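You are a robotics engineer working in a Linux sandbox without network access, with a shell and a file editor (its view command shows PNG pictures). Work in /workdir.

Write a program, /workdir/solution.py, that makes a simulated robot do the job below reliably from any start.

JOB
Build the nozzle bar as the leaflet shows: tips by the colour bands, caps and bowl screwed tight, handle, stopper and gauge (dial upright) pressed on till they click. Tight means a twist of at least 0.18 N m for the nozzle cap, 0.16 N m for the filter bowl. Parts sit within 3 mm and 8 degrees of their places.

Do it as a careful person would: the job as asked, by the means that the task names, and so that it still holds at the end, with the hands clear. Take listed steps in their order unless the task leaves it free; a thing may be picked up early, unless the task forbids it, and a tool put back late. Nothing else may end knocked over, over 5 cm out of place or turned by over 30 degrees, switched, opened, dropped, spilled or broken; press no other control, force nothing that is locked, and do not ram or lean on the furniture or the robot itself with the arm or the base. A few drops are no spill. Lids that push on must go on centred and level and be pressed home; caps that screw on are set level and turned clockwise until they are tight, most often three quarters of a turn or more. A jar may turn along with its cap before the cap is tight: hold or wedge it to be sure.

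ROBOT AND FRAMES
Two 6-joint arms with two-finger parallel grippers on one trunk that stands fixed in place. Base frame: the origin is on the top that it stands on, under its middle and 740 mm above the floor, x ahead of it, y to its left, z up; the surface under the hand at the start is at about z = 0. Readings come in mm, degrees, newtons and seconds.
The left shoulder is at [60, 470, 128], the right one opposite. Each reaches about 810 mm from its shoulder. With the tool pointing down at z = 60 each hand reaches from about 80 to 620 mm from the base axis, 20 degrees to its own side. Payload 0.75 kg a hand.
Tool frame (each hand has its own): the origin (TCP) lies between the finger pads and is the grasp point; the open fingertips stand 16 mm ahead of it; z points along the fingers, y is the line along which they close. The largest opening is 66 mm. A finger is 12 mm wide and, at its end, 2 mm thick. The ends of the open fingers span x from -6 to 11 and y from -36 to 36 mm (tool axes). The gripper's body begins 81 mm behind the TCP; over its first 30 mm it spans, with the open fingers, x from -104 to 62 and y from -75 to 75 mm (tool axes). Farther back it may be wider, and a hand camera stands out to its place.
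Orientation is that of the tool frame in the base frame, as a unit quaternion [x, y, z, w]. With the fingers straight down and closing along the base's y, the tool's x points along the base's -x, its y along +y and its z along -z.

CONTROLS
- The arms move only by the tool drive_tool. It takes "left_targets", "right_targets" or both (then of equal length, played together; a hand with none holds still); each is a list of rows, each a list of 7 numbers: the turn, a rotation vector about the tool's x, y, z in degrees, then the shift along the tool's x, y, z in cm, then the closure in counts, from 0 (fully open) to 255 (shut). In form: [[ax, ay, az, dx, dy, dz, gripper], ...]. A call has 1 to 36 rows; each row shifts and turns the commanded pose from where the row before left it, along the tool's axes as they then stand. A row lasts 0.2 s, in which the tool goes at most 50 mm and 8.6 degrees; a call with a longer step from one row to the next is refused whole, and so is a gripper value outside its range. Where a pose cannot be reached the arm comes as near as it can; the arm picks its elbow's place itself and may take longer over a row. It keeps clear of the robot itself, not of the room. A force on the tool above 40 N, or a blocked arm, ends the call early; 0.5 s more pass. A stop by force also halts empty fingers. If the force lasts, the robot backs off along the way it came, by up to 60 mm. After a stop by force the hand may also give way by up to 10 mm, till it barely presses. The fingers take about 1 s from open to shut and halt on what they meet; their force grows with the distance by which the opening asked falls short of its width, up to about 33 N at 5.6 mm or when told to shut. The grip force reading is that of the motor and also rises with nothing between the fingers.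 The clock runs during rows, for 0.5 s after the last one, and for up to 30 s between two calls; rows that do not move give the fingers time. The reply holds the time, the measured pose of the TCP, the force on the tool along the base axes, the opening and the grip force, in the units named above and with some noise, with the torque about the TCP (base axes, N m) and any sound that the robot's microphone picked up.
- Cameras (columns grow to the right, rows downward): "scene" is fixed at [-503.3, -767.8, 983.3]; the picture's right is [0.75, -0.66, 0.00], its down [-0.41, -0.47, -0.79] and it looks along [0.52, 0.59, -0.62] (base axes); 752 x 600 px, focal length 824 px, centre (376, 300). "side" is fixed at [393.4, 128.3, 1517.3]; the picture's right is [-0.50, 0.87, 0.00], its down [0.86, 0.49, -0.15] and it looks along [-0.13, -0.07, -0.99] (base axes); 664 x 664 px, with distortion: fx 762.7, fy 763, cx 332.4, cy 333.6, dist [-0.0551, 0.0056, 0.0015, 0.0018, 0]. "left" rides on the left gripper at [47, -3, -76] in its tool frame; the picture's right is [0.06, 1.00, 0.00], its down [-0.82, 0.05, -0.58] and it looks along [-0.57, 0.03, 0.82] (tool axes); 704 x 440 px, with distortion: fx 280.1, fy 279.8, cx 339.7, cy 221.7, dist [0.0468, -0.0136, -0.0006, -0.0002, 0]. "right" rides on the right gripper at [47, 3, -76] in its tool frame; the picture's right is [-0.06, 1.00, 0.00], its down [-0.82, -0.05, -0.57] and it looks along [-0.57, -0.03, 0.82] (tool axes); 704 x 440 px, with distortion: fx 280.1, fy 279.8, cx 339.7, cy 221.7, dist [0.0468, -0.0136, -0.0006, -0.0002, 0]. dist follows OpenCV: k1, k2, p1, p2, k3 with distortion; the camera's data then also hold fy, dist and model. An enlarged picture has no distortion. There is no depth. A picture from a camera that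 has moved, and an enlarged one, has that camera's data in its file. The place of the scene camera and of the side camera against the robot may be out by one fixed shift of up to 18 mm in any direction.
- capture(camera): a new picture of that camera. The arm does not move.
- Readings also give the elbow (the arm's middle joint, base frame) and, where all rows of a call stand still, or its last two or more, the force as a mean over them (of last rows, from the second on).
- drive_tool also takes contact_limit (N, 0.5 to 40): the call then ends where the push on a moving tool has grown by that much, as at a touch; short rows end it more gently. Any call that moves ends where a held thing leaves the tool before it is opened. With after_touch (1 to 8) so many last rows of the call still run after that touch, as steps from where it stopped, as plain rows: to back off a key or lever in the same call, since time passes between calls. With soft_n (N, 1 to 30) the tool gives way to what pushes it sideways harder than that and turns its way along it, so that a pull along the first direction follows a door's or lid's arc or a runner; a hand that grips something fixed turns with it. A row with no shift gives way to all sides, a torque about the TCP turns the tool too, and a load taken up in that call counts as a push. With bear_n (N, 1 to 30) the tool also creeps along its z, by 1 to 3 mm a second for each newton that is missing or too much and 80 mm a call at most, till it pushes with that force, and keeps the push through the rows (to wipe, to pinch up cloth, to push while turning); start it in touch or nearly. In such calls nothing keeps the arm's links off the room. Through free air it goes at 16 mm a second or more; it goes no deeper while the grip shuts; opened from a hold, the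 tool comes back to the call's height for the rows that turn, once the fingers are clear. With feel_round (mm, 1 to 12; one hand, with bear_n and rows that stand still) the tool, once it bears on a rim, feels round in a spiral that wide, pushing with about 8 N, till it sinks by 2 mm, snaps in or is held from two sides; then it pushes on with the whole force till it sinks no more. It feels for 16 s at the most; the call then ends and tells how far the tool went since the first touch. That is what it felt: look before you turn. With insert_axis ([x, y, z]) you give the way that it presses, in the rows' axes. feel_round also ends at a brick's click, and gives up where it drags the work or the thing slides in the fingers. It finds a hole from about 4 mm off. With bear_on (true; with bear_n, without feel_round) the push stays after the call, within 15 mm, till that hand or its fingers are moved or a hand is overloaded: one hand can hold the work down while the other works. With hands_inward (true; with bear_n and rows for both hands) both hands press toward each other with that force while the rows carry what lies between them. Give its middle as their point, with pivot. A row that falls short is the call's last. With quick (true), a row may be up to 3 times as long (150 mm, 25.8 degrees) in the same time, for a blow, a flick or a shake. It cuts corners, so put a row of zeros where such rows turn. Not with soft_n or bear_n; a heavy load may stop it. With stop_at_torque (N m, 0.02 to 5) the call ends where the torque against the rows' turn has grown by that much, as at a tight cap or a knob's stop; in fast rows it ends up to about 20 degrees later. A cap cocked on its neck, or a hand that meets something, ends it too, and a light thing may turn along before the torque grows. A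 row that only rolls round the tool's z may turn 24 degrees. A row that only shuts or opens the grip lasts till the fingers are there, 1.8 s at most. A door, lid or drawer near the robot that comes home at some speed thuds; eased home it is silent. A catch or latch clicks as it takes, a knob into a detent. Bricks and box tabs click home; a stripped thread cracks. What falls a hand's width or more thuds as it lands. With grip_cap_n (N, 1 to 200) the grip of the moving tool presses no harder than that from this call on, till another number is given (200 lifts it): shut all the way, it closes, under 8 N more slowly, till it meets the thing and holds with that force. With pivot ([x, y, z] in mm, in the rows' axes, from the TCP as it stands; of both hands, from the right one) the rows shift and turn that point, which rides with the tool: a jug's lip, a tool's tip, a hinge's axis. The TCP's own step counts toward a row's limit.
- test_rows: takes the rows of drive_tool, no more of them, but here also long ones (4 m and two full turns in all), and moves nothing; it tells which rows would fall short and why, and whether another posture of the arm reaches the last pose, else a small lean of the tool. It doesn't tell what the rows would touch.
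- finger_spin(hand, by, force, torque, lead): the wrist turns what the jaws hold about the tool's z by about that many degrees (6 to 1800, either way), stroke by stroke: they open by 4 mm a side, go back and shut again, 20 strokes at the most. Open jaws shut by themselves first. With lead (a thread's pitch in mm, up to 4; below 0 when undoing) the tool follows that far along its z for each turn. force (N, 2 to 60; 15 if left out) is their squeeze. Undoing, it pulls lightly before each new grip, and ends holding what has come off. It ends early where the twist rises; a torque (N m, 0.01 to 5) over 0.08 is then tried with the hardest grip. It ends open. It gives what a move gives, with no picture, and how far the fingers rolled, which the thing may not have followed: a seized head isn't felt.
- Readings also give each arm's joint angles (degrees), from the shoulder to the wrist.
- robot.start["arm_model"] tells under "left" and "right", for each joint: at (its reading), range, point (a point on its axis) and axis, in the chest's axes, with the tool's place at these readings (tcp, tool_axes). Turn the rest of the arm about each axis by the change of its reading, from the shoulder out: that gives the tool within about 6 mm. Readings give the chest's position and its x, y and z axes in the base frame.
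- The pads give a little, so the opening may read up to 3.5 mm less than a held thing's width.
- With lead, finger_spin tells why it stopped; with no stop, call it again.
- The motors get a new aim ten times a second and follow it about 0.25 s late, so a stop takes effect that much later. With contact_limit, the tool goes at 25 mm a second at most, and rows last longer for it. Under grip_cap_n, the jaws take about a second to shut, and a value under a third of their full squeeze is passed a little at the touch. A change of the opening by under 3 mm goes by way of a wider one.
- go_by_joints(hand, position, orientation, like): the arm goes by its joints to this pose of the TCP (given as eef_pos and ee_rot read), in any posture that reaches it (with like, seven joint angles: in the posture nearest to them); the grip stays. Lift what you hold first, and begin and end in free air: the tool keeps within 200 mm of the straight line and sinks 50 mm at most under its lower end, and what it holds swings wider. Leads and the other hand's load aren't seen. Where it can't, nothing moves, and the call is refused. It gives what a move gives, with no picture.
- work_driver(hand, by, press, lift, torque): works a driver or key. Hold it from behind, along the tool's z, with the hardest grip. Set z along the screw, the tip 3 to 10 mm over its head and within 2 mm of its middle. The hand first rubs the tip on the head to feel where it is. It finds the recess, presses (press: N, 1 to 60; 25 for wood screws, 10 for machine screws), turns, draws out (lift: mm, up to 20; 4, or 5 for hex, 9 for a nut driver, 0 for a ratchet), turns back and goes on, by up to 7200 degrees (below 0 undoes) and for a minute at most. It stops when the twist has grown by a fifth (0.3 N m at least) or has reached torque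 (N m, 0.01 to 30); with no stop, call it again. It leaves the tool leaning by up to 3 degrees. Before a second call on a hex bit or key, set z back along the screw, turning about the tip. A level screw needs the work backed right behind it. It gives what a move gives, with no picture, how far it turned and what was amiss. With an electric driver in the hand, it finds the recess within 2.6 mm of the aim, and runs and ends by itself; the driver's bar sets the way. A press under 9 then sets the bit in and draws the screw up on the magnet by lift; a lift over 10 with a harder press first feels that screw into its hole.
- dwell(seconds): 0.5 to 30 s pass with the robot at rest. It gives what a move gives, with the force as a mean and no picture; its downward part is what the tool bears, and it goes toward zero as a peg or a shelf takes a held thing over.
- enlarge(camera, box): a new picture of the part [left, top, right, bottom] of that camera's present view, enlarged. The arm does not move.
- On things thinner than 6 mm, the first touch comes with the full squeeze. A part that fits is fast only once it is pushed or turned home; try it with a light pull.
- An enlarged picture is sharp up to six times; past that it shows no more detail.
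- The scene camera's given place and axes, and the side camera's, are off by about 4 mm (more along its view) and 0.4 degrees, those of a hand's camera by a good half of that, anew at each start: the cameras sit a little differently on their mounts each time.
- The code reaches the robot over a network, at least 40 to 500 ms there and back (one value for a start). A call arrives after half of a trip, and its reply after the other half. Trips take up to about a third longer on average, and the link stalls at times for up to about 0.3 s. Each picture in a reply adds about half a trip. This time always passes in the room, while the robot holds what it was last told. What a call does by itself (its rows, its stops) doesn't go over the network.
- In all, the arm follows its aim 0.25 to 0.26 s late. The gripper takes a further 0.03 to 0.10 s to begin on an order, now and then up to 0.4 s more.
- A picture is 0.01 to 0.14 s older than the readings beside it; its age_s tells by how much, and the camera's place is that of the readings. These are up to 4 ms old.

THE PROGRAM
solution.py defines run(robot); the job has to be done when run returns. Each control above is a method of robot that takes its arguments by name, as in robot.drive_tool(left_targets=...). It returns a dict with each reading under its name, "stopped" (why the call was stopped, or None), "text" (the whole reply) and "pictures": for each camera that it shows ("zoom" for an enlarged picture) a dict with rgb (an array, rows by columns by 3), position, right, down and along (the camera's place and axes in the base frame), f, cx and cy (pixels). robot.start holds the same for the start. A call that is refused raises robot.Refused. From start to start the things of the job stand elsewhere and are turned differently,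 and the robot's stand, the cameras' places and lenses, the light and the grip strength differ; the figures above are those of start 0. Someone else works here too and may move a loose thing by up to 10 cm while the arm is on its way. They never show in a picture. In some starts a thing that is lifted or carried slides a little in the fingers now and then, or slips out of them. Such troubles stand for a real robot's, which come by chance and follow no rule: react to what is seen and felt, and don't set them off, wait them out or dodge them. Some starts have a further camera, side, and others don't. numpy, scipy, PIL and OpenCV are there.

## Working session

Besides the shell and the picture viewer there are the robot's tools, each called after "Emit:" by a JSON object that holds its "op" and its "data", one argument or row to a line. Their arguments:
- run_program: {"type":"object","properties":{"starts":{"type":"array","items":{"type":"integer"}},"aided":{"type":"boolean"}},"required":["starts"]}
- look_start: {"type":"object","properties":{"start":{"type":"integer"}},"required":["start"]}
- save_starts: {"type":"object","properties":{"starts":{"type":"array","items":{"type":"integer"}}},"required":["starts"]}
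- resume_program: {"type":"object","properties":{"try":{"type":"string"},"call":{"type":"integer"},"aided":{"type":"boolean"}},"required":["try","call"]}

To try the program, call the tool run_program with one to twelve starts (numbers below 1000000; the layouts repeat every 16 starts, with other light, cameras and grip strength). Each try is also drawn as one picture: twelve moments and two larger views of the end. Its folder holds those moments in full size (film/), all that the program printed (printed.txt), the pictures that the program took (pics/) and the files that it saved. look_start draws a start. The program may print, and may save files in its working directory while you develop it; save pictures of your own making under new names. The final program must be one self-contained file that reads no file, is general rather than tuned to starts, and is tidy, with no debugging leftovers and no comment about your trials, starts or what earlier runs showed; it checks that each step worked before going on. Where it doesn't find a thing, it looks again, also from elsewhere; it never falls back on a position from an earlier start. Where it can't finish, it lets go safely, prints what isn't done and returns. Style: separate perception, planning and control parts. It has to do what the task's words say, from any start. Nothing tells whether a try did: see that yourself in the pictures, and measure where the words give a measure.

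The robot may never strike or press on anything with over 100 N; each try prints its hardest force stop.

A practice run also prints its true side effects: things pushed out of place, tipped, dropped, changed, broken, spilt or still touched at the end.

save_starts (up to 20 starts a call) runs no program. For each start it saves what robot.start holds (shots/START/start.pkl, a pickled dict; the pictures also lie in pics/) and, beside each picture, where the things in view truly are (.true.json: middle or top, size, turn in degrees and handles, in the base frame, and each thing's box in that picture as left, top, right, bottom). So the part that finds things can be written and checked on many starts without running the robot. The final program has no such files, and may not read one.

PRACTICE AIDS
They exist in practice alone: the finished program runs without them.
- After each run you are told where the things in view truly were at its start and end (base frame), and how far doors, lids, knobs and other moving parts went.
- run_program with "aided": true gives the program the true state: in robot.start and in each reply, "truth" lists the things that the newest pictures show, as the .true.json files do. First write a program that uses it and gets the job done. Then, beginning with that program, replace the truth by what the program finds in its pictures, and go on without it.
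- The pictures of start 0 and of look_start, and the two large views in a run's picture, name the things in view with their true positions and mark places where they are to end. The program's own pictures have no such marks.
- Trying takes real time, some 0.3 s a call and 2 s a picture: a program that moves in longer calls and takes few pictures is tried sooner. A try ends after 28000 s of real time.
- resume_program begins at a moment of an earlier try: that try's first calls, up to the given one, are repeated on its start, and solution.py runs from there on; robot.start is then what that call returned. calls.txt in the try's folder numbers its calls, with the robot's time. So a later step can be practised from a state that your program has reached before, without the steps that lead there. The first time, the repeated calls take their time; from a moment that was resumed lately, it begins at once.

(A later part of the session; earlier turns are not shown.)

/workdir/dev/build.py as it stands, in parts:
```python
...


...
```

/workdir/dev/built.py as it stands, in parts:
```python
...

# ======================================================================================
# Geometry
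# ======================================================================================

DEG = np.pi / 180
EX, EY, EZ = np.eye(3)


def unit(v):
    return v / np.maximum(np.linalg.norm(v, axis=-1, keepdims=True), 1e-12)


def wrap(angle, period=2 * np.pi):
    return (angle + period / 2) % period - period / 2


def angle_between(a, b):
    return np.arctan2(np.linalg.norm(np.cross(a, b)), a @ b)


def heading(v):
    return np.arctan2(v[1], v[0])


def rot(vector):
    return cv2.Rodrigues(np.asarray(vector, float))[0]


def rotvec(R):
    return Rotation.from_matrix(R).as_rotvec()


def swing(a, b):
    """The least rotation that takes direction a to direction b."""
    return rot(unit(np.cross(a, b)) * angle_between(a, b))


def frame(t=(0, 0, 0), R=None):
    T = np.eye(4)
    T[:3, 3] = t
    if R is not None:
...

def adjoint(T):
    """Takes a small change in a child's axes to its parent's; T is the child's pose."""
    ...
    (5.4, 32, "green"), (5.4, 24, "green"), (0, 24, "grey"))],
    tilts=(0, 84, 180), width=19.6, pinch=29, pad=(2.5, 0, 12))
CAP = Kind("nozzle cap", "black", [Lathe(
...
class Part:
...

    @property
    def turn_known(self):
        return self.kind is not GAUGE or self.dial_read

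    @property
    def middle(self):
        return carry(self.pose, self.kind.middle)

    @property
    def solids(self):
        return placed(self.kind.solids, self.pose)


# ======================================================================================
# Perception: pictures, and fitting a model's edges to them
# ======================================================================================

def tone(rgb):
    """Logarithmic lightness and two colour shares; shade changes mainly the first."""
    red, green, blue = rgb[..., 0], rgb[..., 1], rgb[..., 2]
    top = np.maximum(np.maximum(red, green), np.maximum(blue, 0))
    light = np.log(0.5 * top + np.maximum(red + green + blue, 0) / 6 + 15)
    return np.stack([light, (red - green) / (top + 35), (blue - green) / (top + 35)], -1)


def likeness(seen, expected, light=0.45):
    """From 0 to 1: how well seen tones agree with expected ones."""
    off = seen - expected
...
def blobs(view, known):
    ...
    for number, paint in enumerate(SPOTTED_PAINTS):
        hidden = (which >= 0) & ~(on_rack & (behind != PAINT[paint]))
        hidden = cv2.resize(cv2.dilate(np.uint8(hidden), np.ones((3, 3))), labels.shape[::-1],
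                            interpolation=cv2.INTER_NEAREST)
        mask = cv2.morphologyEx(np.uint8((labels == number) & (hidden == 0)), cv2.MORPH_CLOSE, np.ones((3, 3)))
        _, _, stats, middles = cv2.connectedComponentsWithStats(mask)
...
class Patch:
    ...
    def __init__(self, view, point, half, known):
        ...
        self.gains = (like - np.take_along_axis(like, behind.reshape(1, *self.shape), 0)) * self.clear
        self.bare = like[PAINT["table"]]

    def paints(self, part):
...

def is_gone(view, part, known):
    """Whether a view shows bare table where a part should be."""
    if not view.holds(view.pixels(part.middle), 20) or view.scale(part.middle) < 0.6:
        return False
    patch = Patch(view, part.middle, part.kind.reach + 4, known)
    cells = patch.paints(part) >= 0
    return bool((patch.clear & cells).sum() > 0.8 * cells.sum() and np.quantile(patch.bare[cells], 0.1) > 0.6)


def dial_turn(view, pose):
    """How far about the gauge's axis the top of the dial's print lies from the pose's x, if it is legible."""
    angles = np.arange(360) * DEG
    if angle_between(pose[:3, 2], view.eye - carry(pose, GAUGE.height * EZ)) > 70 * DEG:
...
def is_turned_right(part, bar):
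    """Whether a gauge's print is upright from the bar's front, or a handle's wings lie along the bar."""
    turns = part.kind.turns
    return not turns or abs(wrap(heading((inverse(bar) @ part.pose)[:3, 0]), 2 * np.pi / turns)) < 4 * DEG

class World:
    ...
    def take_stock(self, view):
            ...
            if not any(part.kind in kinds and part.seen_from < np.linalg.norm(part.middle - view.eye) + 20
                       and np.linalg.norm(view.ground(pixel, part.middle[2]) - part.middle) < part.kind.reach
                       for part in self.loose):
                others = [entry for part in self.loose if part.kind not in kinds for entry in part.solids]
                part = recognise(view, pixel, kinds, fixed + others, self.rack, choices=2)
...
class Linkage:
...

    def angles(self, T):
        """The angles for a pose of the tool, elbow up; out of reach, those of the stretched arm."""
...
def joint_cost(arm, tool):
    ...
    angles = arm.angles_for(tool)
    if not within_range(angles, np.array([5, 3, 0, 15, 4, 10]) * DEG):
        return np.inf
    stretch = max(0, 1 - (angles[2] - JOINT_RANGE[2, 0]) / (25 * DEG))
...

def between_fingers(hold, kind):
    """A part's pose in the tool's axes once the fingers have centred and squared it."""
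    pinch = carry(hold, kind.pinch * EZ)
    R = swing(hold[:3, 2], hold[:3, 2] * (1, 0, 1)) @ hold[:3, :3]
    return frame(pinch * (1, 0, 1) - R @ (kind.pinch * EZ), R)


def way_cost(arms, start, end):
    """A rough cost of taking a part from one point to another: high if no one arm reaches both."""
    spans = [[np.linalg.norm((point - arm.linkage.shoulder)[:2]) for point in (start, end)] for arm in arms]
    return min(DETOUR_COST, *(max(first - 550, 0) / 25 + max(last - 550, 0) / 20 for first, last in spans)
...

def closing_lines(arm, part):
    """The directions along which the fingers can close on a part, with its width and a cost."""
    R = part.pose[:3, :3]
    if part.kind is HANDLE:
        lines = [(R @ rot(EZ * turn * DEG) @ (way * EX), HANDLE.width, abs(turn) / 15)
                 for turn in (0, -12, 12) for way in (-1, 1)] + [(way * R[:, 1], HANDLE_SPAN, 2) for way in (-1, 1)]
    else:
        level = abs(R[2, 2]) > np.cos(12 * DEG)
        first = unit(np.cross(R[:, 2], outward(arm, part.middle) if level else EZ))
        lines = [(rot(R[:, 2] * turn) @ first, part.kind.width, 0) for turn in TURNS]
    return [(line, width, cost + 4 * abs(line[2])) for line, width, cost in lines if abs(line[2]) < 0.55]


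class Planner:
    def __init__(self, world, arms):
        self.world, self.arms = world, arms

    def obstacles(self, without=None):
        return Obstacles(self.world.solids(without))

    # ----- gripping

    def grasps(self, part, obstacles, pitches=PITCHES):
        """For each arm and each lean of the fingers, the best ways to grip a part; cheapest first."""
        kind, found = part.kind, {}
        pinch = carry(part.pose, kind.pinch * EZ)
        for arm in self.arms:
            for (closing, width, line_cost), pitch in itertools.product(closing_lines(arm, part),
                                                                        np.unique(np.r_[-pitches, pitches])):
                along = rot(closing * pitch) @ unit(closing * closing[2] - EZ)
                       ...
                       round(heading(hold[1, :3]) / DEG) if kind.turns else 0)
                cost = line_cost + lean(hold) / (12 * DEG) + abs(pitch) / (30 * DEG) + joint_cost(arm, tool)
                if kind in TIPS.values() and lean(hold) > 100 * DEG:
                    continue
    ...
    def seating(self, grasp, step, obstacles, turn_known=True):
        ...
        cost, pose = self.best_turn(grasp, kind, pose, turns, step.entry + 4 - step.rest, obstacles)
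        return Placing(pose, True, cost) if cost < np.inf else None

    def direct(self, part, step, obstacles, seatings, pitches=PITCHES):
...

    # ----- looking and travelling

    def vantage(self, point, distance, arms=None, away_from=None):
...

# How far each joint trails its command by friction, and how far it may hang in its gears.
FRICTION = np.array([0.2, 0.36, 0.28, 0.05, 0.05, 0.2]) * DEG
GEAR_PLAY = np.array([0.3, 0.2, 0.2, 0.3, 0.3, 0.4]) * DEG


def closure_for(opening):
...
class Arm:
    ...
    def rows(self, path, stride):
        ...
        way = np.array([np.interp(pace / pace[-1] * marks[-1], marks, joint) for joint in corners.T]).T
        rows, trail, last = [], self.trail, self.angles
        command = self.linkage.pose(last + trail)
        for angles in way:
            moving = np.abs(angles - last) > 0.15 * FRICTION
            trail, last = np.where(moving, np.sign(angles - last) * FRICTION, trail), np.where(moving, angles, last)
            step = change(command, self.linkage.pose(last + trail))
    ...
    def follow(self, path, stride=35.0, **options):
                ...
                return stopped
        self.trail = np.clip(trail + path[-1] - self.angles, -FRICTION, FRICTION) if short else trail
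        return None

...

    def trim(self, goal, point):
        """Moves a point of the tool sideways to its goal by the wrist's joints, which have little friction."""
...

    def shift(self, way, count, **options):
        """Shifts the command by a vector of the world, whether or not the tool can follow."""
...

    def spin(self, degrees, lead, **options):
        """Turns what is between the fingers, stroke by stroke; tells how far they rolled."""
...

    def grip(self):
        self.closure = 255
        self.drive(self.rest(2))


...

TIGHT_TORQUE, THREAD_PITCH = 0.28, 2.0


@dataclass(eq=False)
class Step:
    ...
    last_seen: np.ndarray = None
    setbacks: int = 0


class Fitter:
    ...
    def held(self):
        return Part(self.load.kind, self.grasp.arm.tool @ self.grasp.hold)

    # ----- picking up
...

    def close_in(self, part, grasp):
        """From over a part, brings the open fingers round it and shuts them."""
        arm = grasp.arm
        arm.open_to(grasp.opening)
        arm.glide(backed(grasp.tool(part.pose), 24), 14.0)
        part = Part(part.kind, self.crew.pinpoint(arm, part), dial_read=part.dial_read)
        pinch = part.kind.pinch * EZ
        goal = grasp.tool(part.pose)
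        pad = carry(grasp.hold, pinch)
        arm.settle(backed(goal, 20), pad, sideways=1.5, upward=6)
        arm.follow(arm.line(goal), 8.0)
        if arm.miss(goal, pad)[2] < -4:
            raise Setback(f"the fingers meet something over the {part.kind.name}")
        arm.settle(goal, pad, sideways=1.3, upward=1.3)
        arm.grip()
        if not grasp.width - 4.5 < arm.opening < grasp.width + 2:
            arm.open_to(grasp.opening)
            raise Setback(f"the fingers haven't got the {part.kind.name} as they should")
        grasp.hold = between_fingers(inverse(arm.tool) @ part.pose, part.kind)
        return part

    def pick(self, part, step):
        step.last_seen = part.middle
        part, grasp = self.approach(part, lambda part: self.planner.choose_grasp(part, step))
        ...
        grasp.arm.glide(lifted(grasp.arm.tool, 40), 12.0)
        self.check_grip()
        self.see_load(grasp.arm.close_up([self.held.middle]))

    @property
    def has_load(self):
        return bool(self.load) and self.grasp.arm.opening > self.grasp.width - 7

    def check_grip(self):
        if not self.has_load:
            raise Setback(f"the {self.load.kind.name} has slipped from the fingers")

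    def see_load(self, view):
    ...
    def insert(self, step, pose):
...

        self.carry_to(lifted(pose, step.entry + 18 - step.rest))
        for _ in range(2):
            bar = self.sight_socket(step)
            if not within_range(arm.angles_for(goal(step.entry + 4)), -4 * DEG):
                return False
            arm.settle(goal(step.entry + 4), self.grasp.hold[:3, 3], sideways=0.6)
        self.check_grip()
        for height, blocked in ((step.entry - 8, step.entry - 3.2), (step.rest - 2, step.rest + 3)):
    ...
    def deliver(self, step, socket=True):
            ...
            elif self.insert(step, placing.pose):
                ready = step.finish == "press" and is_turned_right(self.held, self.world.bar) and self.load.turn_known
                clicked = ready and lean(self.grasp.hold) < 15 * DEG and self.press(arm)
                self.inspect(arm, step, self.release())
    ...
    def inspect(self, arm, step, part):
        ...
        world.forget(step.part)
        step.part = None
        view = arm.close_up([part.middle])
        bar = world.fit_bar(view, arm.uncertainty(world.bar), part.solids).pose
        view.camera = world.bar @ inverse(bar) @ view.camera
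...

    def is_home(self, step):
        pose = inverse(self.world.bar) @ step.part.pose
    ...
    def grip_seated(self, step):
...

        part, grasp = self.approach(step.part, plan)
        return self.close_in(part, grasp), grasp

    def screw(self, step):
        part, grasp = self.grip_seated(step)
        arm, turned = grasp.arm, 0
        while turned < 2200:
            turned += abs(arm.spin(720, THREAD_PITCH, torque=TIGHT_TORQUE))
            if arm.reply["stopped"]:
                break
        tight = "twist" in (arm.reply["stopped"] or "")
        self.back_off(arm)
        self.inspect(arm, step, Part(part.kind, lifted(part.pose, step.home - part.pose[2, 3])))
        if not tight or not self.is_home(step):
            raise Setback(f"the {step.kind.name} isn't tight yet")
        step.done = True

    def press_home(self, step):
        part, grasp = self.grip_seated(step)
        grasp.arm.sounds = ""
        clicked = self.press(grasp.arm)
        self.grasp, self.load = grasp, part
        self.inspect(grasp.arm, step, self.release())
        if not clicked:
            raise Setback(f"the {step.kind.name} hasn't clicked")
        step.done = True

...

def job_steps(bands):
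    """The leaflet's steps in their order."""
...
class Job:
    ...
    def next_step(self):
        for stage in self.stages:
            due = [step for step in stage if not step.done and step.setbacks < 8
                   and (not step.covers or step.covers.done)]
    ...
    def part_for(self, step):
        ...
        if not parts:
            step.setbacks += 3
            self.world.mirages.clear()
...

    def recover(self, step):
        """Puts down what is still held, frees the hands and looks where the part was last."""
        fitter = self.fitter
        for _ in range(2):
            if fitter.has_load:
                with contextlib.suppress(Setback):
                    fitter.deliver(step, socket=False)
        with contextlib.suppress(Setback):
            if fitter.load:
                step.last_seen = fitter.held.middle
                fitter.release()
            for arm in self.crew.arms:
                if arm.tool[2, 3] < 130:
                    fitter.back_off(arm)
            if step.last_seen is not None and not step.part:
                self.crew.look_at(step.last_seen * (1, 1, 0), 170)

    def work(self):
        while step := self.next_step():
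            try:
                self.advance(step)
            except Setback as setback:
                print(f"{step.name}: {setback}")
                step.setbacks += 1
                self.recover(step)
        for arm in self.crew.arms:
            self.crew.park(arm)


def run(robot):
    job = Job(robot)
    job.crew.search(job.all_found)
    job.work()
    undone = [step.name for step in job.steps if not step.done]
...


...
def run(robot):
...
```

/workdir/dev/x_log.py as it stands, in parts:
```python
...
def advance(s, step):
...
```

View /workdir/pics/s.png

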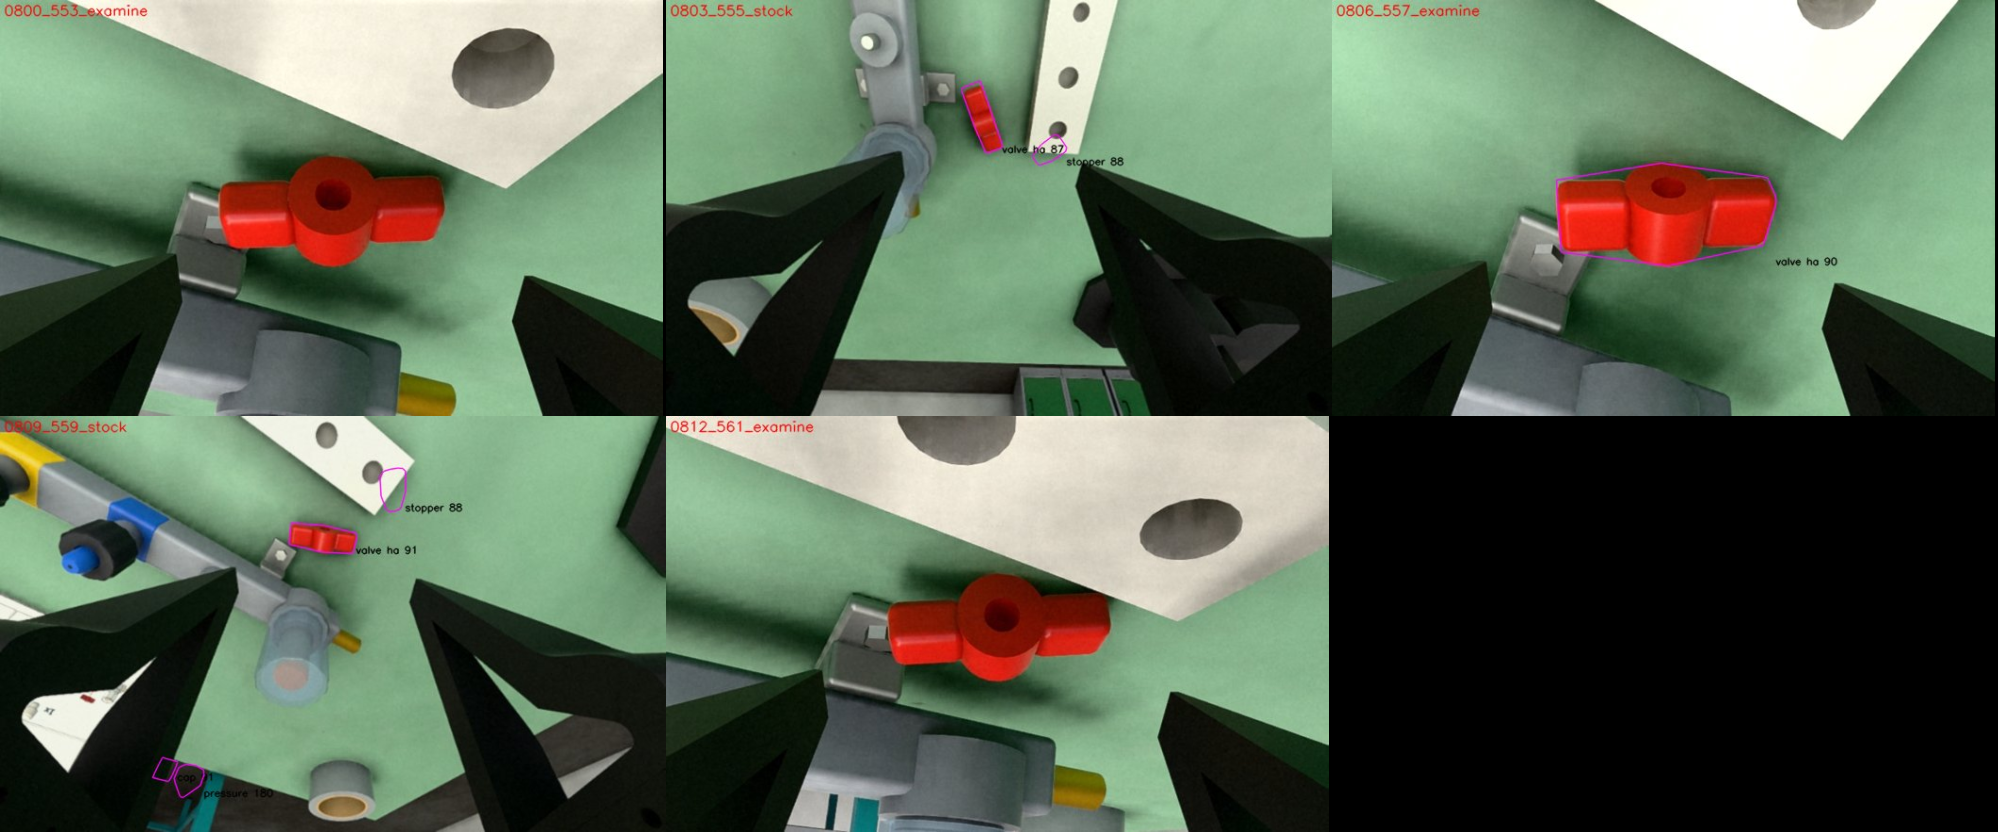

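```bash
cd /workdir; cat > /tmp/e.py <<'E'
import sys; sys.path.insert(0,'/workdir/dev')
from ed import *
# ---- linkage
sub('60','''    def angles(self, T):''','''    def friction(self, angles):
        """How far each joint trails its command; the shoulder does so the more, the farther it reaches."""
        lever = np.linalg.norm((self.frames(angles)[0][2:4].mean(0) - self.shoulder)[:2])
        return np.array([0.24, 0.13 + lever / 660, 0.4, 0.15, 0.09, 0.12]) * DEG

    def meets_itself(self, angles):
        """Whether the gripper's body comes too near the shoulder."""
        body = carry(self.pose(angles), [(0, y, -97) for y in (-30, 0, 30)])
        return np.linalg.norm(body - self.shoulder + 14 * EZ, axis=1).min() < 143

    def angles(self, T):''')
# ---- arm
between('70','# How far each joint trails','GEAR_PLAY =','# How far each joint may hang in its gears.\n')
sub('70','''        rows, trail, last = [], self.trail, self.angles
''','''        rows, trail, last, friction = [], self.trail, self.angles, self.linkage.friction(path[-1])
''')
sub('70','''            moving = np.abs(angles - last) > 0.15 * FRICTION
            trail, last = np.where(moving, np.sign(angles - last) * FRICTION, trail), np.where(moving, angles, last)''',
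'''            moving = np.abs(angles - last) > 0.15 * friction
            trail, last = np.where(moving, np.sign(angles - last) * friction, trail), np.where(moving, angles, last)''')
sub('70','''        self.trail = np.clip(trail + path[-1] - self.angles, -FRICTION, FRICTION) if short else trail
''','''        friction = self.linkage.friction(self.angles)
        self.trail = np.clip(trail + path[-1] - self.angles, -friction, friction) if short else trail
''')
between('70','    def trim(self','    def shift(','''    def trim(self, goal, point, upward):
        """Moves a point of the tool to its goal by few joints: sideways by the wrist, upward by the shoulder."""
        tool, joints = self.tool, [1, 3, 4, 5] if upward else [3, 4, 5]
        slopes = adjoint(frame(R=tool[:3, :3]) @ frame(-np.asarray(point))) @ self.linkage.jacobian(
            self.angles + self.offsets)[:, joints]
        wanted = np.r_[self.miss(goal, point), rotvec(goal[:3, :3] @ tool[:3, :3].T)]
        weights, angles = np.array([1, 1, upward, 5, 5, 5]), self.angles.copy()
        angles[joints] += np.linalg.lstsq(slopes * weights[:, None], wanted * weights, rcond=None)[0]
        return self.follow([angles], 10.0)

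    def settle(self, goal, point=(0, 0, 0), sideways=0.7, upward=1.5):
        """Brings a point of the tool to where it lies at the goal, against the joints' friction."""
        for _ in range(6):
            miss = self.miss(goal, point)
            askew = np.linalg.norm(change(self.tool, goal)[3:])
            if np.hypot(*miss[:2]) > 3.5 or abs(miss[2]) > 6 or askew > 2 * DEG:
                stopped = self.follow(self.line(goal), 12.0)
            elif np.hypot(*miss[:2]) > sideways or abs(miss[2]) > upward:
                stopped = self.trim(goal, point, abs(miss[2]) > upward)
            else:
                return
            if stopped:
                raise Setback(stopped)

''')
between('70','    def spin(',None,'''    @property
    def roll(self):
        """The last joint's angle, counted about the tool's z."""
        return self.angles[5] * self.linkage.signs[5]

    @property
    def twist(self):
        """The torque with which the hand turns about the tool's z."""
        return -self.read("wrist_torque") @ self.tool[:3, 2]

    def roll_by(self, angle, pitch=0.0, **options):
        """Rolls the tool about its z, following a thread of this pitch; tells how far it went."""
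        count, before = int(abs(angle) / (22 * DEG)) + 1, self.roll
        row = [0, 0, float(angle / count / DEG), 0, 0, float(pitch * angle / count / (20 * np.pi)), self.closure]
        if self.drive([row] * count + self.rest(1), **options)["stopped"]:
            self.trail = np.zeros(6)
        return self.roll - before

    def open_to(self, width):
        if closure_for(width) != self.closure:
            self.closure = closure_for(width)
            self.drive(self.rest(1), grip_cap_n=FULL_GRIP)

    def grip(self, force=FULL_GRIP):
        self.closure = 255
        self.drive(self.rest(2), grip_cap_n=force)
''')
sub('70','GEAR_PLAY = np.array([0.3, 0.2, 0.2, 0.3, 0.3, 0.4]) * DEG\n','GEAR_PLAY = np.array([0.3, 0.2, 0.2, 0.3, 0.3, 0.4]) * DEG\nFULL_GRIP = 200\n')
# ---- models
sub('30','tilts=(0, 84, 180), width=19.6, pinch=29, pad=(2.5, 0, 12))','tilts=(0, 84, 180), width=19.6, pinch=28, pad=(2.5, 0, 13))')
# ---- planner
sub('65','''    if not within_range(angles, np.array([5, 3, 0, 15, 4, 10]) * DEG):
''','''    if not within_range(angles, np.array([5, 3, 0, 15, 4, 10]) * DEG) or arm.linkage.meets_itself(angles):
''')
between('65','def between_fingers','def way_cost','''def between_fingers(hold, kind):
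    """A part's pose in the tool's axes once the fingers have centred and squared it."""
    axis = hold[:3, 2]
    by_ends = abs(axis[1]) > 0.7
    pinch = kind.middle if by_ends else kind.pinch * EZ
    R = swing(axis, axis * ((0, 1, 0) if by_ends else (1, 0, 1))) @ hold[:3, :3]
    return frame(carry(hold, pinch) * (1, 0, 1) - R @ pinch, R)


''')
between('65','def closing_lines','class Planner','''def closing_lines(arm, part):
    """The directions along which the fingers can close on a part, with its width, a cost, and the
    point between the fingers."""
    kind, R = part.kind, part.pose[:3, :3]
    if kind is HANDLE:
        lines = [(R @ rot(EZ * turn * DEG) @ (way * EX), kind.width, abs(turn) / 15)
                 for turn in (0, -12, 12) for way in (-1, 1)] + [(way * R[:, 1], HANDLE_SPAN, 2) for way in (-1, 1)]
    else:
        level = abs(R[2, 2]) > np.cos(12 * DEG)
        first = unit(np.cross(R[:, 2], outward(arm, part.middle) if level else EZ))
        lines = [(rot(R[:, 2] * turn) @ first, kind.width, 0) for turn in TURNS]
    lines = [(*line, carry(part.pose, kind.pinch * EZ)) for line in lines]
    lines += [(way * R[:, 2], kind.height, 3, part.middle) for way in (-1, 1)]
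    return [(line, width, cost + 4 * abs(line[2]), pinch) for line, width, cost, pinch in lines if abs(line[2]) < 0.55]


''')
sub('65','''        self.world, self.arms = world, arms
''','''        self.world, self.arms = world, arms
        self.failures = []  # arms and poses of the tool at which a grip went wrong
''')
sub('65','''    # ----- gripping
''','''    # ----- gripping

    def mistrust(self, arm, tool):
        return sum(6 for other, failed in self.failures if other is arm
                   and np.linalg.norm(change(failed, tool) * (1, 1, 1, 50, 50, 50)) < 30)
''')
sub('65','''        pinch = carry(part.pose, kind.pinch * EZ)
        for arm in self.arms:
            for (closing, width, line_cost), pitch in itertools.product(closing_lines(arm, part),
                                                                        np.unique(np.r_[-pitches, pitches])):''',
'''        for arm in self.arms:
            for (closing, width, cost, pinch), pitch in itertools.product(closing_lines(arm, part),
                                                                          np.unique(np.r_[-pitches, pitches])):''')
sub('65','''                cost = line_cost + lean(hold) / (12 * DEG) + abs(pitch) / (30 * DEG) + joint_cost(arm, tool)
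''','''                cost += lean(hold) / (12 * DEG) + abs(pitch) / (30 * DEG) + joint_cost(arm, tool) + self.mistrust(arm, tool)
''')
sub('65','''        return Placing(pose, True, cost) if cost < np.inf else None
''','''        cost += max(lean(grasp.hold) / (10 * DEG) - 2, 0) ** 2
        return Placing(pose, True, cost) if cost < np.inf else None
''')
sub('65','''    # ----- looking and travelling
''','''    def stroke(self, arm, part, opening):
        """The least and the most roll of the longest stroke with which a hand can turn a part."""
        obstacles, balls, ends = self.obstacles(part), empty_hand(opening), []
        for way in (-1, 1):
            turn = 0
            while (abs(arm.roll + turn + way * 10 * DEG) < 160 * DEG
                   and obstacles.hand_gap(arm.tool @ frame(R=rot(EZ * (turn + way * 10 * DEG))), balls) > 3):
                turn += way * 10 * DEG
            ends.append(arm.roll + turn)
        length = min(ends[1] - ends[0], 150 * DEG)
        least = np.clip(arm.roll - length / 2, ends[0], ends[1] - length)
        return least, least + length

    # ----- looking and travelling
''')
# ---- parts
between('55','def is_gone','def dial_turn','''def is_gone(view, part, known):
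    """Whether a view shows just the table and the known solids about where a part should be."""
    if not view.holds(view.pixels(part.middle), 20) or view.scale(part.middle) < 0.6:
        return False
    doubt = 0.03 * np.linalg.norm(part.middle - view.eye)
    patch = Patch(view, part.middle, part.kind.reach + doubt + 4, known)
    cells = patch.paints(part) >= 0
    return bool((patch.clear & cells).sum() > 0.8 * cells.sum()
                and patch.slide(Part(part.kind, part.pose), doubt) < -0.35 * cells.sum())


''')
sub('55','''        self.bare = like[PAINT["table"]]
''','')
sub('55','''        hidden = (which >= 0) & ~(on_rack & (behind != PAINT[paint]))
        hidden = cv2.resize(cv2.dilate(np.uint8(hidden), np.ones((3, 3))), labels.shape[::-1],
                            interpolation=cv2.INTER_NEAREST)
''','''        hidden = (cv2.dilate(np.uint8((which >= 0) & ~on_rack), np.ones((3, 3)))
                  | cv2.dilate(np.uint8(behind == PAINT[paint]), np.ones((5, 5))))
        hidden = cv2.resize(hidden, labels.shape[::-1], interpolation=cv2.INTER_NEAREST)
''')
sub('57','''                       and np.linalg.norm(view.ground(pixel, part.middle[2]) - part.middle) < part.kind.reach
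''','''                       and np.linalg.norm(view.ground(pixel, part.middle[2]) - part.middle)
                       < part.kind.reach + 0.025 * np.linalg.norm(part.middle - view.eye)
''')
E
python3 /tmp/e.py; cat dev/t_stock.py; cat dev/t_plan2.py
```

```text
from t_det import *
for d in sorted(glob.glob('../runs/01[56]_*')):
    i,w,views=prep(d); t0=time.time(); P=[]
    for v in views:
        w.take_stock(v); f=pocket_is_filled(v,w.rack,w.solids(loose=False)); P.append('-' if f is None else 'FT'[f])
    out=[];seen=[]
    for p in w.loose:
        m,t=match(i,w,p); seen.append(t)
        if p.kind is TIPS['red'] and np.hypot(*(m[:2]-np.add(BARS[i%16],(-125,70))))<10: continue
        if not t or abs(t['tilt']-tilt(p.pose)/DEG)>8 or np.linalg.norm(m-t['centre'])>5: out.append('%s %s %s t%.0f d%.0f'%('ERR' if t else 'extra',p.kind.name,m.round(),tilt(p.pose)/DEG,p.seen_from))
    print(i,'%.0fs'%(time.time()-t0),''.join(P),out,'MISSING',[(t['name'],t['centre']) for t in true_things(i) if t not in seen],flush=True)
from lib import *
for i in map(int,sys.argv[1:]):
    w,arms=load(f'world{i}.pkl'); pl=Planner(w,arms); steps=list(itertools.chain(*job_steps(w.bands)))
    for p in w.loose:
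        if tilt(p.pose)>.3 and p.kind is not SCREEN:
            step=[s for s in steps if s.kind is p.kind][0]
            gs=pl.grasps(p,pl.obstacles(p)); print(i,brief(p),len(gs),[brief(g) for g in gs[:8]])
            t=time.time(); g=pl.choose_grasp(p,step); print('   ',brief(g),g and brief(pl.choose_placing(g,step,True)),time.time()-t)
```

```bash
cd /workdir; cat > /tmp/e.py <<'E'
import sys; sys.path.insert(0,'/workdir/dev')
from ed import *
between('70','    def roll_by(','    def open_to','''    def roll_by(self, angle, opening, pitch=0.0, **options):
        """Sets the fingers, then rolls the tool along a thread of this pitch; tells how far it went."""
        count, before = int(abs(angle) / (22 * DEG)) + 1, self.roll
        first, self.closure = closure_for(opening) != self.closure, closure_for(opening)
        row = [0, 0, float(angle / count / DEG), 0, 0, float(pitch * angle / count / (20 * np.pi)), self.closure]
        if self.drive(self.rest(first) + [row] * count + self.rest(1), **options)["stopped"]:
            self.trail = np.zeros(6)
        return self.roll - before

''')
sub('70','''    def grip(self, force=FULL_GRIP):
        self.closure = 255
        self.drive(self.rest(2), grip_cap_n=force)
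''','''    def grip(self):
        self.closure = 255
        self.drive(self.rest(2), grip_cap_n=FULL_GRIP)
''')
sub('10','''def adjoint(T):''','''def upright(T):
    return frame(T[:3, 3], swing(T[:3, 2], EZ) @ T[:3, :3])


def adjoint(T):''')
sub('55','''    turns = part.kind.turns
    return not turns or abs(wrap(heading((inverse(bar) @ part.pose)[:3, 0]), 2 * np.pi / turns)) < 4 * DEG''',
'''    turn, turns = heading((inverse(bar) @ part.pose)[:3, 0]), part.kind.turns
    return not turns or part.turn_known and abs(wrap(turn, 2 * np.pi / turns)) < 4 * DEG''')
open('/workdir/src/78_turner.py','w').write('''

# ======================================================================================
# Control: screwing
# ======================================================================================

THREAD_PITCH = 2.0
TIGHT_TWIST, LEAST_TWIST = 0.27, 0.2  # N m beyond the wrist's friction: aimed at, and accepted if the pads slip
CLUTCH = 640.0  # width times squeeze, in N mm, at which the pads slip before a thread is strained


class Turner:
    """Turns a part on its thread in strokes between two rolls of the wrist, and counts the angle."""

    def __init__(self, arm, width, stroke, wound):
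        self.arm, self.width, self.wound = arm, width, wound
        self.first, self.last = stroke
        self.drags = [0.09]

    def go_back(self, roll):
        self.arm.roll_by(roll - self.arm.roll, self.width + 9, grip_cap_n=FULL_GRIP)

    def turn(self, angle, **options):
        self.wound += self.arm.roll_by(angle, 0, THREAD_PITCH, **options)
        if self.arm.opening < self.width - 7:
            raise Setback("the fingers have lost the part")

    @property
    def twist(self):
        return self.arm.twist - np.median(self.drags)

    def undo(self):
        while self.wound > -np.pi:
            self.go_back(self.last)
            self.turn(self.first - self.last)
            if self.arm.reply["stopped"]:
                raise Setback("the part won't come undone")
        self.wound = 0

    def screw_on(self, most):
        """Runs the part on with a light grip and tightens it where it resists; tells whether it is tight."""
        for _ in range(int(most / (self.last - self.first)) + 1):
            self.go_back(self.first)
            self.turn(self.last - self.first, grip_cap_n=CLUTCH / self.width, stop_at_torque=0.1)
            if not self.arm.reply["stopped"] and self.twist < 0.12:
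                self.drags.append(self.arm.twist)
            elif self.tighten():
                return True
        return False

    def tighten(self):
        self.go_back(self.first)
        twists = []
        while len(twists) < 28 and self.arm.roll < self.last:
            self.turn(2.5 * DEG)
            twists.append(self.twist)
            if len(twists) > 1 and np.mean(twists[-2:]) > TIGHT_TWIST:
                return True
            if len(twists) > 9 and np.mean(twists[-4:]) < 0.06:
                return False
        return np.mean(twists[-6:]) > LEAST_TWIST
''')
sub('80','''TIGHT_TORQUE, THREAD_PITCH = 0.28, 2.0


''','')
sub('80','''    setbacks: int = 0
''','''    setbacks: int = 0
    wound: float = 0.0  # the angle by which its part has been screwed on
''')
between('80','    def close_in','    def pick(','''    def close_in(self, part, grasp):
        """From over a part, brings the open fingers round it and shuts them; tells where it is."""
        arm, kind = grasp.arm, part.kind
        arm.open_to(grasp.opening)
        arm.glide(backed(grasp.tool(part.pose), 24), 14.0)
        pose = self.crew.pinpoint(arm, part)
        pose = upright(pose) if part in self.world.fitted else pose
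        goal = grasp.tool(pose)
        arm.settle(backed(goal, 20), kind.pad, sideways=1.5, upward=5)
        for _ in range(2):
            if arm.miss(goal, kind.pad)[2] < -4:
                arm.follow(arm.line(goal), 8.0)
        if arm.miss(goal, kind.pad)[2] >= -4:
            arm.settle(goal, kind.pad, sideways=1.3, upward=1.3)
            arm.grip()
            if grasp.width - 4.5 < arm.opening < grasp.width + 2:
                grasp.hold = between_fingers(inverse(arm.tool) @ pose, kind)
                return Part(kind, pose, dial_read=part.dial_read)
        self.planner.failures.append((arm, goal))
        arm.open_to(grasp.opening)
        raise Setback(f"the fingers haven't got the {kind.name} as they should")

''')
sub('80','''        self.check_grip()
        for height, blocked in ((step.entry - 8, step.entry - 3.2), (step.rest - 2, step.rest + 3)):
            lower(height)
            if foot() > blocked and lean(self.grasp.hold) < 26 * DEG:
                arm.feel_in(-bar[:3, 2])
                lower(height)
            if foot() > step.entry - 3.2:
                arm.follow(arm.line(lifted(arm.tool, 20)), 8.0)
                return False
        return True
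''','''        self.check_grip()
        if lower_past(step.entry - 8, step.entry - 3.2):
            lower_past(step.rest - 2, step.rest + 3 if step.finish == "screw" else np.inf)
            bar = self.sight_socket(step)
            axis = inverse(bar) @ self.held.pose
            offset = carry(axis, (0, 0, step.entry - foot()))[:2] - (0, step.y)
            if foot() < 0.45 * step.entry + 0.55 * step.rest and np.linalg.norm(offset) < 3.5:
                return True
        arm.follow(arm.line(lifted(arm.tool, step.entry + 14 - foot())), 8.0)
        return False
''')
sub('80','''        self.carry_to(lifted(pose, step.entry + 18 - step.rest))
''','''        def lower_past(height, rim):
            lower(height)
            if foot() > rim and lean(self.grasp.hold) < 26 * DEG:
                arm.feel_in(-bar[:3, 2])
                lower(height)
            return foot() < rim

        self.carry_to(lifted(pose, step.entry + 18 - step.rest))
''')
sub('80','''            if not within_range(arm.angles_for(goal(step.entry + 4)), -4 * DEG):
                return False
            arm.settle(goal(step.entry + 4), self.grasp.hold[:3, 3], sideways=0.6)
''','''            if not within_range(arm.angles_for(goal(step.entry + 4)), -5 * DEG):
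                return False
            arm.settle(goal(step.entry + 4), self.grasp.hold[:3, 3], sideways=0.6, upward=2.5)
''')
sub('80',''' and is_turned_right(self.held, self.world.bar) and self.load.turn_known
''',''' and is_turned_right(self.held, self.world.bar)
''')
sub('80','''        return Part(self.load.kind, self.grasp.arm.tool @ self.grasp.hold)
''','''        return Part(self.load.kind, self.grasp.arm.tool @ self.grasp.hold, dial_read=self.load.dial_read)
''')
sub('80','''        step.part = None
        view = arm.close_up([part.middle])
''','''        step.part, step.last_seen = None, part.middle
        view = arm.close_up([part.middle])
''')
sub('80','''    def is_home(self, step):''','''    def revisit(self, step, part):
        """Looks whether a part is in its step's socket, and notes what is seen."""
        arm, tool = self.planner.vantage(carry(self.world.bar, (0, step.y, step.rest + step.kind.height)), 45)
        if arm:
            self.crew.travel(arm, tool)
            arm.open_to(FULL_OPENING)
            step.done = False
            self.inspect(arm, step, part)
            step.done = not step.finish and self.is_home(step)

    def is_home(self, step):''')
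sub('80','''        part, grasp = self.approach(step.part, plan)
        return self.close_in(part, grasp), grasp
''','''        step.part.pose = upright(step.part.pose)
        part, grasp = self.approach(step.part, plan)
        return self.close_in(part, grasp), grasp
''')
between('80','    def screw(','    def press_home','''    def screw(self, step):
        """Screws a part on till it is tight; what an earlier try has wound on is undone first."""
        part, grasp = self.grip_seated(step)
        arm, due = grasp.arm, (step.rest - step.home) / THREAD_PITCH * 2 * np.pi
        stroke = self.planner.stroke(arm, step.part, min(grasp.width + 9, FULL_OPENING))
        if stroke[1] - stroke[0] < 30 * DEG:
            self.planner.failures.append((arm, arm.tool))
            raise Setback(f"no room to turn the {step.kind.name}")
        turner = Turner(arm, grasp.width, stroke, step.wound)
        try:
            if step.wound:
                turner.undo()
            tight = turner.screw_on(1.5 * due)
        finally:
            step.wound = turner.wound
            arm.open_to(grasp.opening)
        self.back_off(arm)
        self.inspect(arm, step, Part(part.kind, lifted(part.pose, step.home - part.pose[2, 3])))
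        step.done = tight and step.wound > 0.6 * due and self.is_home(step)
        if not step.done:
            raise Setback(f"the {step.kind.name} isn't tight and home yet")

''')
between('90','    def recover(',None,'''    def recover(self, step):
        """Puts down what is still held, frees the hands, and looks where a part was lost."""
        fitter, lost = self.fitter, None
        for _ in range(2):
            if fitter.has_load:
                with contextlib.suppress(Setback):
                    fitter.deliver(step, socket=False)
        with contextlib.suppress(Setback):
            if fitter.load:
                lost = fitter.held
                step.last_seen = lost.middle
                fitter.release()
        for arm in self.crew.arms:
            with contextlib.suppress(Setback):
                if arm.tool[2, 3] < 130:
                    arm.open_to(max(arm.opening + 9, 30))
                    fitter.back_off(arm)
        if step.last_seen is not None and not step.part:
            for other in self.exposed_near(step.last_seen):
                with contextlib.suppress(Setback):
                    if other.part or other is step and lost:
                        fitter.revisit(other, other.part or lost)
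            with contextlib.suppress(Setback):
                self.crew.look_at(step.last_seen * (1, 1, 0), 170)

    def exposed_near(self, point):
        """The steps near a point whose parts would be neither fast nor covered."""
        return [step for step in self.steps if not (step.finish and step.done)
                and not any(other.covers is step and other.part for other in self.steps)
                and np.linalg.norm((carry(self.world.bar, (0, step.y, 0)) - point)[:2]) < 45]

    def work(self):
        while step := self.next_step():
            try:
                self.advance(step)
            except Setback as setback:
                print(f"{step.name}: {setback}")
                step.setbacks += 1
                self.recover(step)
        for arm in self.crew.arms:
            with contextlib.suppress(Setback):
                self.crew.park(arm)


def run(robot):
    try:
        job = Job(robot)
    except Setback as setback:
        print(f"Nothing is done: {setback}")
        return
    job.crew.search(job.all_found)
    job.work()
    undone = [step.name for step in job.steps if not step.done]
    print("Not done: " + ", ".join(undone) if undone else "The nozzle bar is built.")
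''')
sub('90','step.setbacks < 8','step.setbacks < 12')
sub('90','step.setbacks += 3','step.setbacks += 5')
E
python3 /tmp/e.py; cat >> dev/x_log.py <<'E'
traced(Fitter, 'revisit')
traced(Turner, 'undo')
def _turned(s, a, r): return 'wound %.0f' % (s.wound / DEG), 'twist %.2f' % s.arm.twist, 'F', s.arm.read('contact_force'), s.arm.tool[:3, 3], 'open %.1f' % s.arm.opening, s.arm.sounds, (s.arm.reply['stopped'] or '')[:40]
_turn = Turner.turn
def turn(s, angle, **k):
    _turn(s, angle, **k)
    if abs(angle) > 5 * DEG: log('turn %.0f' % (angle / DEG), *_turned(s, 0, 0))
    else: DEV.tw.append(round(float(s.arm.twist), 2))
Turner.turn = turn; DEV.tw = []
def _tw(s, a, r):
    tw, DEV.tw = DEV.tw, []; return r, 'drag %.2f' % np.median(s.drags), tw, *_turned(s, a, r)
traced(Turner, 'tighten', after=_tw)
E
python3 dev/build.py dev/x_log.py; cd dev; python3 t_stock.py; python3 t_plan2.py 6 9 11 13 14
```

```text
6 stopper@[254.23 -43.92   9.29] t90.7 y-0.4 116 ['G(right lean46 w19 o34 c6.0)', 'G(left lean46 w19 o34 c6.2)', 'G(left lean46 w19 o34 c6.3)', 'G(right lean39 w19 o34 c6.3)', 'G(right lean53 w19 o34 c6.3)', 'G(left lean53 w19 o34 c6.4)', 'G(left lean53 w19 o34 c6.5)', 'G(right lean60 w19 o34 c6.6)']
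    G(right lean39 w19 o34 c6.3) P(True [ 415. -235.   56.] t0.0 y167.4 c5.7) 1.1937658786773682
9 pressure gauge@[204.22 102.34   1.77] t49.5 y162.3 351 ['G(left lean4 w44 o59 c2.7)', 'G(left lean4 w44 o59 c3.0)', 'G(left lean11 w44 o59 c3.0)', 'G(left lean3 w44 o59 c3.1)', 'G(left lean11 w44 o59 c3.2)', 'G(left lean18 w44 o59 c3.3)', 'G(left lean3 w44 o59 c3.3)', 'G(left lean18 w44 o59 c3.4)']
    G(left lean18 w44 o59 c3.3) P(True [355. -80.  56.] t0.0 y-64.8 c6.4) 0.9991772174835205
11 yellow tip@[265.17  86.72  11.66] t102.7 y-4.1 57 ['G(left lean58 w13 o28 c7.1)', 'G(left lean51 w13 o28 c7.2)', 'G(right lean58 w13 o28 c7.4)', 'G(left lean58 w13 o28 c7.4)', 'G(left lean65 w13 o28 c7.5)', 'G(left lean65 w13 o28 c7.6)', 'G(right lean65 w13 o28 c7.7)', 'G(left lean72 w13 o28 c7.8)']
    G(left lean51 w13 o28 c7.2) P(False [150. 100.   0.] t0.0 y88.0 c11.1) 3.4388911724090576
13 yellow tip@[148.03 176.41  10.68] t103.1 y1.9 39 ['G(left lean58 w13 o28 c7.0)', 'G(left lean65 w13 o28 c7.3)', 'G(left lean51 w13 o28 c7.4)', 'G(left lean58 w13 o28 c7.6)', 'G(left lean72 w13 o28 c7.7)', 'G(left lean65 w13 o28 c7.8)', 'G(left lean79 w13 o28 c8.0)', 'G(left lean72 w13 o28 c8.0)']
    G(left lean58 w13 o28 c7.0) P(False [250.  80.   0.] t0.0 y26.1 c16.3) 3.1136913299560547
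14 pressure gauge@[223.35 -78.43   2.08] t49.4 y178.7 341 ['G(right lean4 w44 o59 c2.3)', 'G(right lean11 w44 o59 c2.7)', 'G(left lean4 w44 o59 c2.7)', 'G(left lean11 w44 o59 c3.0)', 'G(right lean18 w44 o59 c3.0)', 'G(right lean3 w44 o59 c3.1)', 'G(right lean3 w44 o59 c3.1)', 'G(left lean11 w44 o59 c3.2)']
    G(right lean4 w44 o59 c2.3) P(True [ 260. -185.   56.] t0.0 y0.0 c1.3) 0.5034677982330322Traceback (most recent call last):
  File "/workdir/dev/t_stock.py", line 5, in <module>
    w.take_stock(v); f=pocket_is_filled(v,w.rack,w.solids(loose=False)); P.append('-' if f is None else 'FT'[f])
    ~~~~~~~~~~~~^^^
  File "/workdir/src/57_world.py", line 61, in take_stock
    self.note(part)
    ~~~~~~~~~^^^^^^
  File "/workdir/src/57_world.py", line 35, in note
    for other in self.mirages) > 1:
                 ^^^^^^^^^^^^
AttributeError: 'World' object has no attribute 'mirages'
```

```bash
cd /workdir; python3 - <<'E'
import sys; sys.path.insert(0,'/workdir/dev')
from ed import *
sub('90','step.setbacks < 12','step.tries < MOST_TRIES')
sub('90','step.setbacks += 5','step.tries += MOST_TRIES // 3')
sub('90','''            try:
                self.advance(step)
            except Setback as setback:
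                print(f"{step.name}: {setback}")
                step.setbacks += 1
''','''            step.tries += 1
            try:
                self.advance(step)
            except Setback as setback:
                print(f"{step.name}: {setback}")
''')
sub('90','def job_steps','MOST_TRIES = 21\n\n\ndef job_steps')
sub('80','    setbacks: int = 0','    tries: int = 0')
E
sed -i "s/'setbacks', step.setbacks/'try', step.tries/" dev/x_log.py; sed -i 's/i,w,views=prep(d); t0/i,w,views=prep(d); w.mirages=[]; t0/' dev/t_stock.py; python3 dev/build.py dev/x_log.py; cd dev; python3 t_stock.py
```

```text
0 11s --T-------T---- ['extra stopper [244.  45.  20.] t0 d0', 'extra filter screen [ 598. -404.   12.] t91 d437'] MISSING []
9 14s --F------------- ['extra stopper [293. 131.  13.] t0 d253'] MISSING []
11 11s --F--------F---- ['extra stopper [354.  35.  13.] t0 d227'] MISSING []
12 12s --F--------F---- ['extra stopper [451.  -9.  14.] t0 d260'] MISSING []
13 10s --F-------F---- ['extra stopper [ 90. -15.  14.] t0 d326'] MISSING []
14 9s --T--------T--- ['ERR filter bowl [379. 394.  30.] t0 d274', 'extra stopper [144. -55.  20.] t0 d0'] MISSING []
5 14s --F--------FF--- ['extra stopper [189. -24.  16.] t0 d308', 'extra nozzle cap [-16. -61.  12.] t0 d412', 'extra filter screen [ 603. -493.   13.] t90 d467'] MISSING []
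6 10s --F-----FF------ ['extra stopper [245. -54.   9.] t91 d284'] MISSING []
```

```bash
cd /workdir; cat > dev/x_only.py <<'E'

_steps = job_steps
def job_steps(bands):
    s = _steps(bands); return [[s[0][2]], [s[1][2]], [s[2][2]], s[3], s[4]]
_follow = Arm.follow
def follow(s, path, stride=35., **k):
    r = _follow(s, path, stride, **k)
    log('   follow %.0f miss' % stride, s.miss(s.pose(path[-1]), (0, 0, 0)), 'q', (path[-1] - s.angles) / DEG * 10, 'F', s.read('contact_force'), r or '')
    return r
Arm.follow = follow
E
python3 dev/build.py dev/x_log.py dev/x_only.py
```

```text
(no output)
```

Emit:
{"op": "run_program", "data": {
  "starts": [1,20]
}}

```text
start 1: the program ran to its end; ended at 788 s after 537 calls; force stops 0; side effects: none; picture: runs/022_start1/film.png
truly, at the start (base frame, mm): strainer middle [129.0, 112.0, 16.0], turned 7.0 degrees; strainer middle [209.0, 145.0, 16.0], turned 136.0 degrees; strainer middle [369.0, 68.0, 16.0], turned 86.0 degrees; strainer middle [135.0, -316.0, 16.0], turned -153.0 degrees; blue nozzle tip middle [220.0, 249.0, 13.0], turned -84.0 degrees; blue nozzle tip middle [256.0, -114.0, 13.0], turned 144.0 degrees; yellow nozzle tip middle [341.0, 220.0, 13.0], turned -10.0 degrees; yellow nozzle tip middle [346.0, -39.0, 13.0], turned 173.0 degrees; filter screen middle [432.0, 523.0, 29.0], turned 138.0 degrees; nozzle cap middle [452.0, 350.0, 12.0], turned -76.0 degrees; nozzle cap middle [447.0, 444.0, 12.0], turned -46.0 degrees; nozzle cap middle [207.0, -201.0, 12.0], turned 132.0 degrees; nozzle cap middle [190.0, -316.0, 12.0], turned -12.0 degrees; filter bowl middle [601.0, 341.0, 30.0], turned -142.0 degrees; valve handle middle [342.0, -284.0, 8.0], turned -170.0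 degrees; pressure gauge middle [203.0, 70.0, 20.0], turned 105.0 degrees
truly, at the end (base frame, mm): strainer middle [129.0, 112.0, 16.0], turned 7.0 degrees; strainer middle [209.0, 145.0, 16.0], turned 136.0 degrees; strainer middle [419.0, 9.0, 70.0], turned 45.0 degrees; strainer middle [135.0, -316.0, 16.0], turned -153.0 degrees; blue nozzle tip middle [220.0, 249.0, 13.0], turned -84.0 degrees; blue nozzle tip middle [256.0, -114.0, 13.0], turned 144.0 degrees; yellow nozzle tip middle [420.0, 9.0, 92.0], turned -6.0 degrees; yellow nozzle tip middle [346.0, -39.0, 13.0], turned 173.0 degrees; filter screen middle [421.0, 290.0, 85.0], turned 27.0 degrees; nozzle cap middle [420.0, 10.0, 80.0], turned -126.0 degrees; nozzle cap middle [447.0, 444.0, 12.0], turned -46.0 degrees; nozzle cap middle [207.0, -201.0, 12.0], turned 132.0 degrees; nozzle cap middle [190.0, -316.0, 12.0], turned -12.0 degrees; filter bowl middle [420.0, 290.0, 88.0], turned -156.0 degrees; valve handle middle [342.0, -284.0, 8.0], turned -170.0 degrees; pressure gauge middle [145.0, 67.0, 20.0], turned 81.0 degrees
03:20:07 real 833 cpu 74 {'drive_tool': '391 623s sim 788', 'enlarge': '102 95s sim 0', 'capture': '44 42s sim 0'} The nozzle bar is built.

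start 20: the program ran to its end; ended at 529 s after 317 calls; force stops 0; side effects: none; picture: runs/022_start20/film.png
truly, at the start (base frame, mm): strainer middle [474.0, 166.0, 16.0], turned -166.0 degrees; strainer middle [614.0, 296.0, 16.0], turned 82.0 degrees; strainer middle [261.0, -349.0, 16.0], turned 150.0 degrees; strainer middle [478.0, -76.0, 16.0], turned -13.0 degrees; blue nozzle tip middle [359.0, 208.0, 13.0], turned 39.0 degrees; blue nozzle tip middle [260.0, -119.0, 13.0], turned -90.0 degrees; yellow nozzle tip middle [295.0, 155.0, 25.0], turned -90.0 degrees; yellow nozzle tip middle [342.0, -56.0, 13.0], turned -120.0 degrees; filter screen middle [493.0, -1.0, 29.0], turned 146.0 degrees; nozzle cap middle [122.0, 343.0, 12.0], turned 128.0 degrees; nozzle cap middle [273.0, 413.0, 12.0], turned -21.0 degrees; nozzle cap middle [271.0, -246.0, 12.0], turned -83.0 degrees; nozzle cap middle [369.0, -334.0, 12.0], turned -173.0 degrees; filter bowl middle [498.0, 403.0, 30.0], turned -94.0 degrees; valve handle middle [456.0, -292.0, 8.0], turned 96.0 degrees; pressure gauge middle [181.0, 46.0, 20.0], turned -27.0 degrees
truly, at the end (base frame, mm): strainer middle [419.0, 10.0, 70.0], turned 119.0 degrees; strainer middle [614.0, 296.0, 16.0], turned 82.0 degrees; strainer middle [261.0, -349.0, 16.0], turned 150.0 degrees; strainer middle [478.0, -76.0, 16.0], turned -13.0 degrees; blue nozzle tip middle [359.0, 208.0, 13.0], turned 39.0 degrees; blue nozzle tip middle [260.0, -119.0, 13.0], turned -90.0 degrees; yellow nozzle tip middle [419.0, 10.0, 92.0], turned -24.0 degrees; yellow nozzle tip middle [342.0, -56.0, 13.0], turned -120.0 degrees; filter screen middle [421.0, 290.0, 85.0], turned 172.0 degrees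; nozzle cap middle [122.0, 343.0, 12.0], turned 128.0 degrees; nozzle cap middle [420.0, 10.0, 80.0], turned -77.0 degrees; nozzle cap middle [271.0, -246.0, 12.0], turned -83.0 degrees; nozzle cap middle [369.0, -334.0, 12.0], turned -173.0 degrees; filter bowl middle [420.0, 290.0, 88.0], turned -98.0 degrees; valve handle middle [456.0, -292.0, 8.0], turned 96.0 degrees; pressure gauge middle [174.0, 47.0, 15.0], turned -14.0 degrees
03:20:08 real 450 cpu 36 {'drive_tool': '242 344s sim 528', 'enlarge': '54 48s sim 0', 'capture': '21 22s sim 0'} The nozzle bar is built.
```

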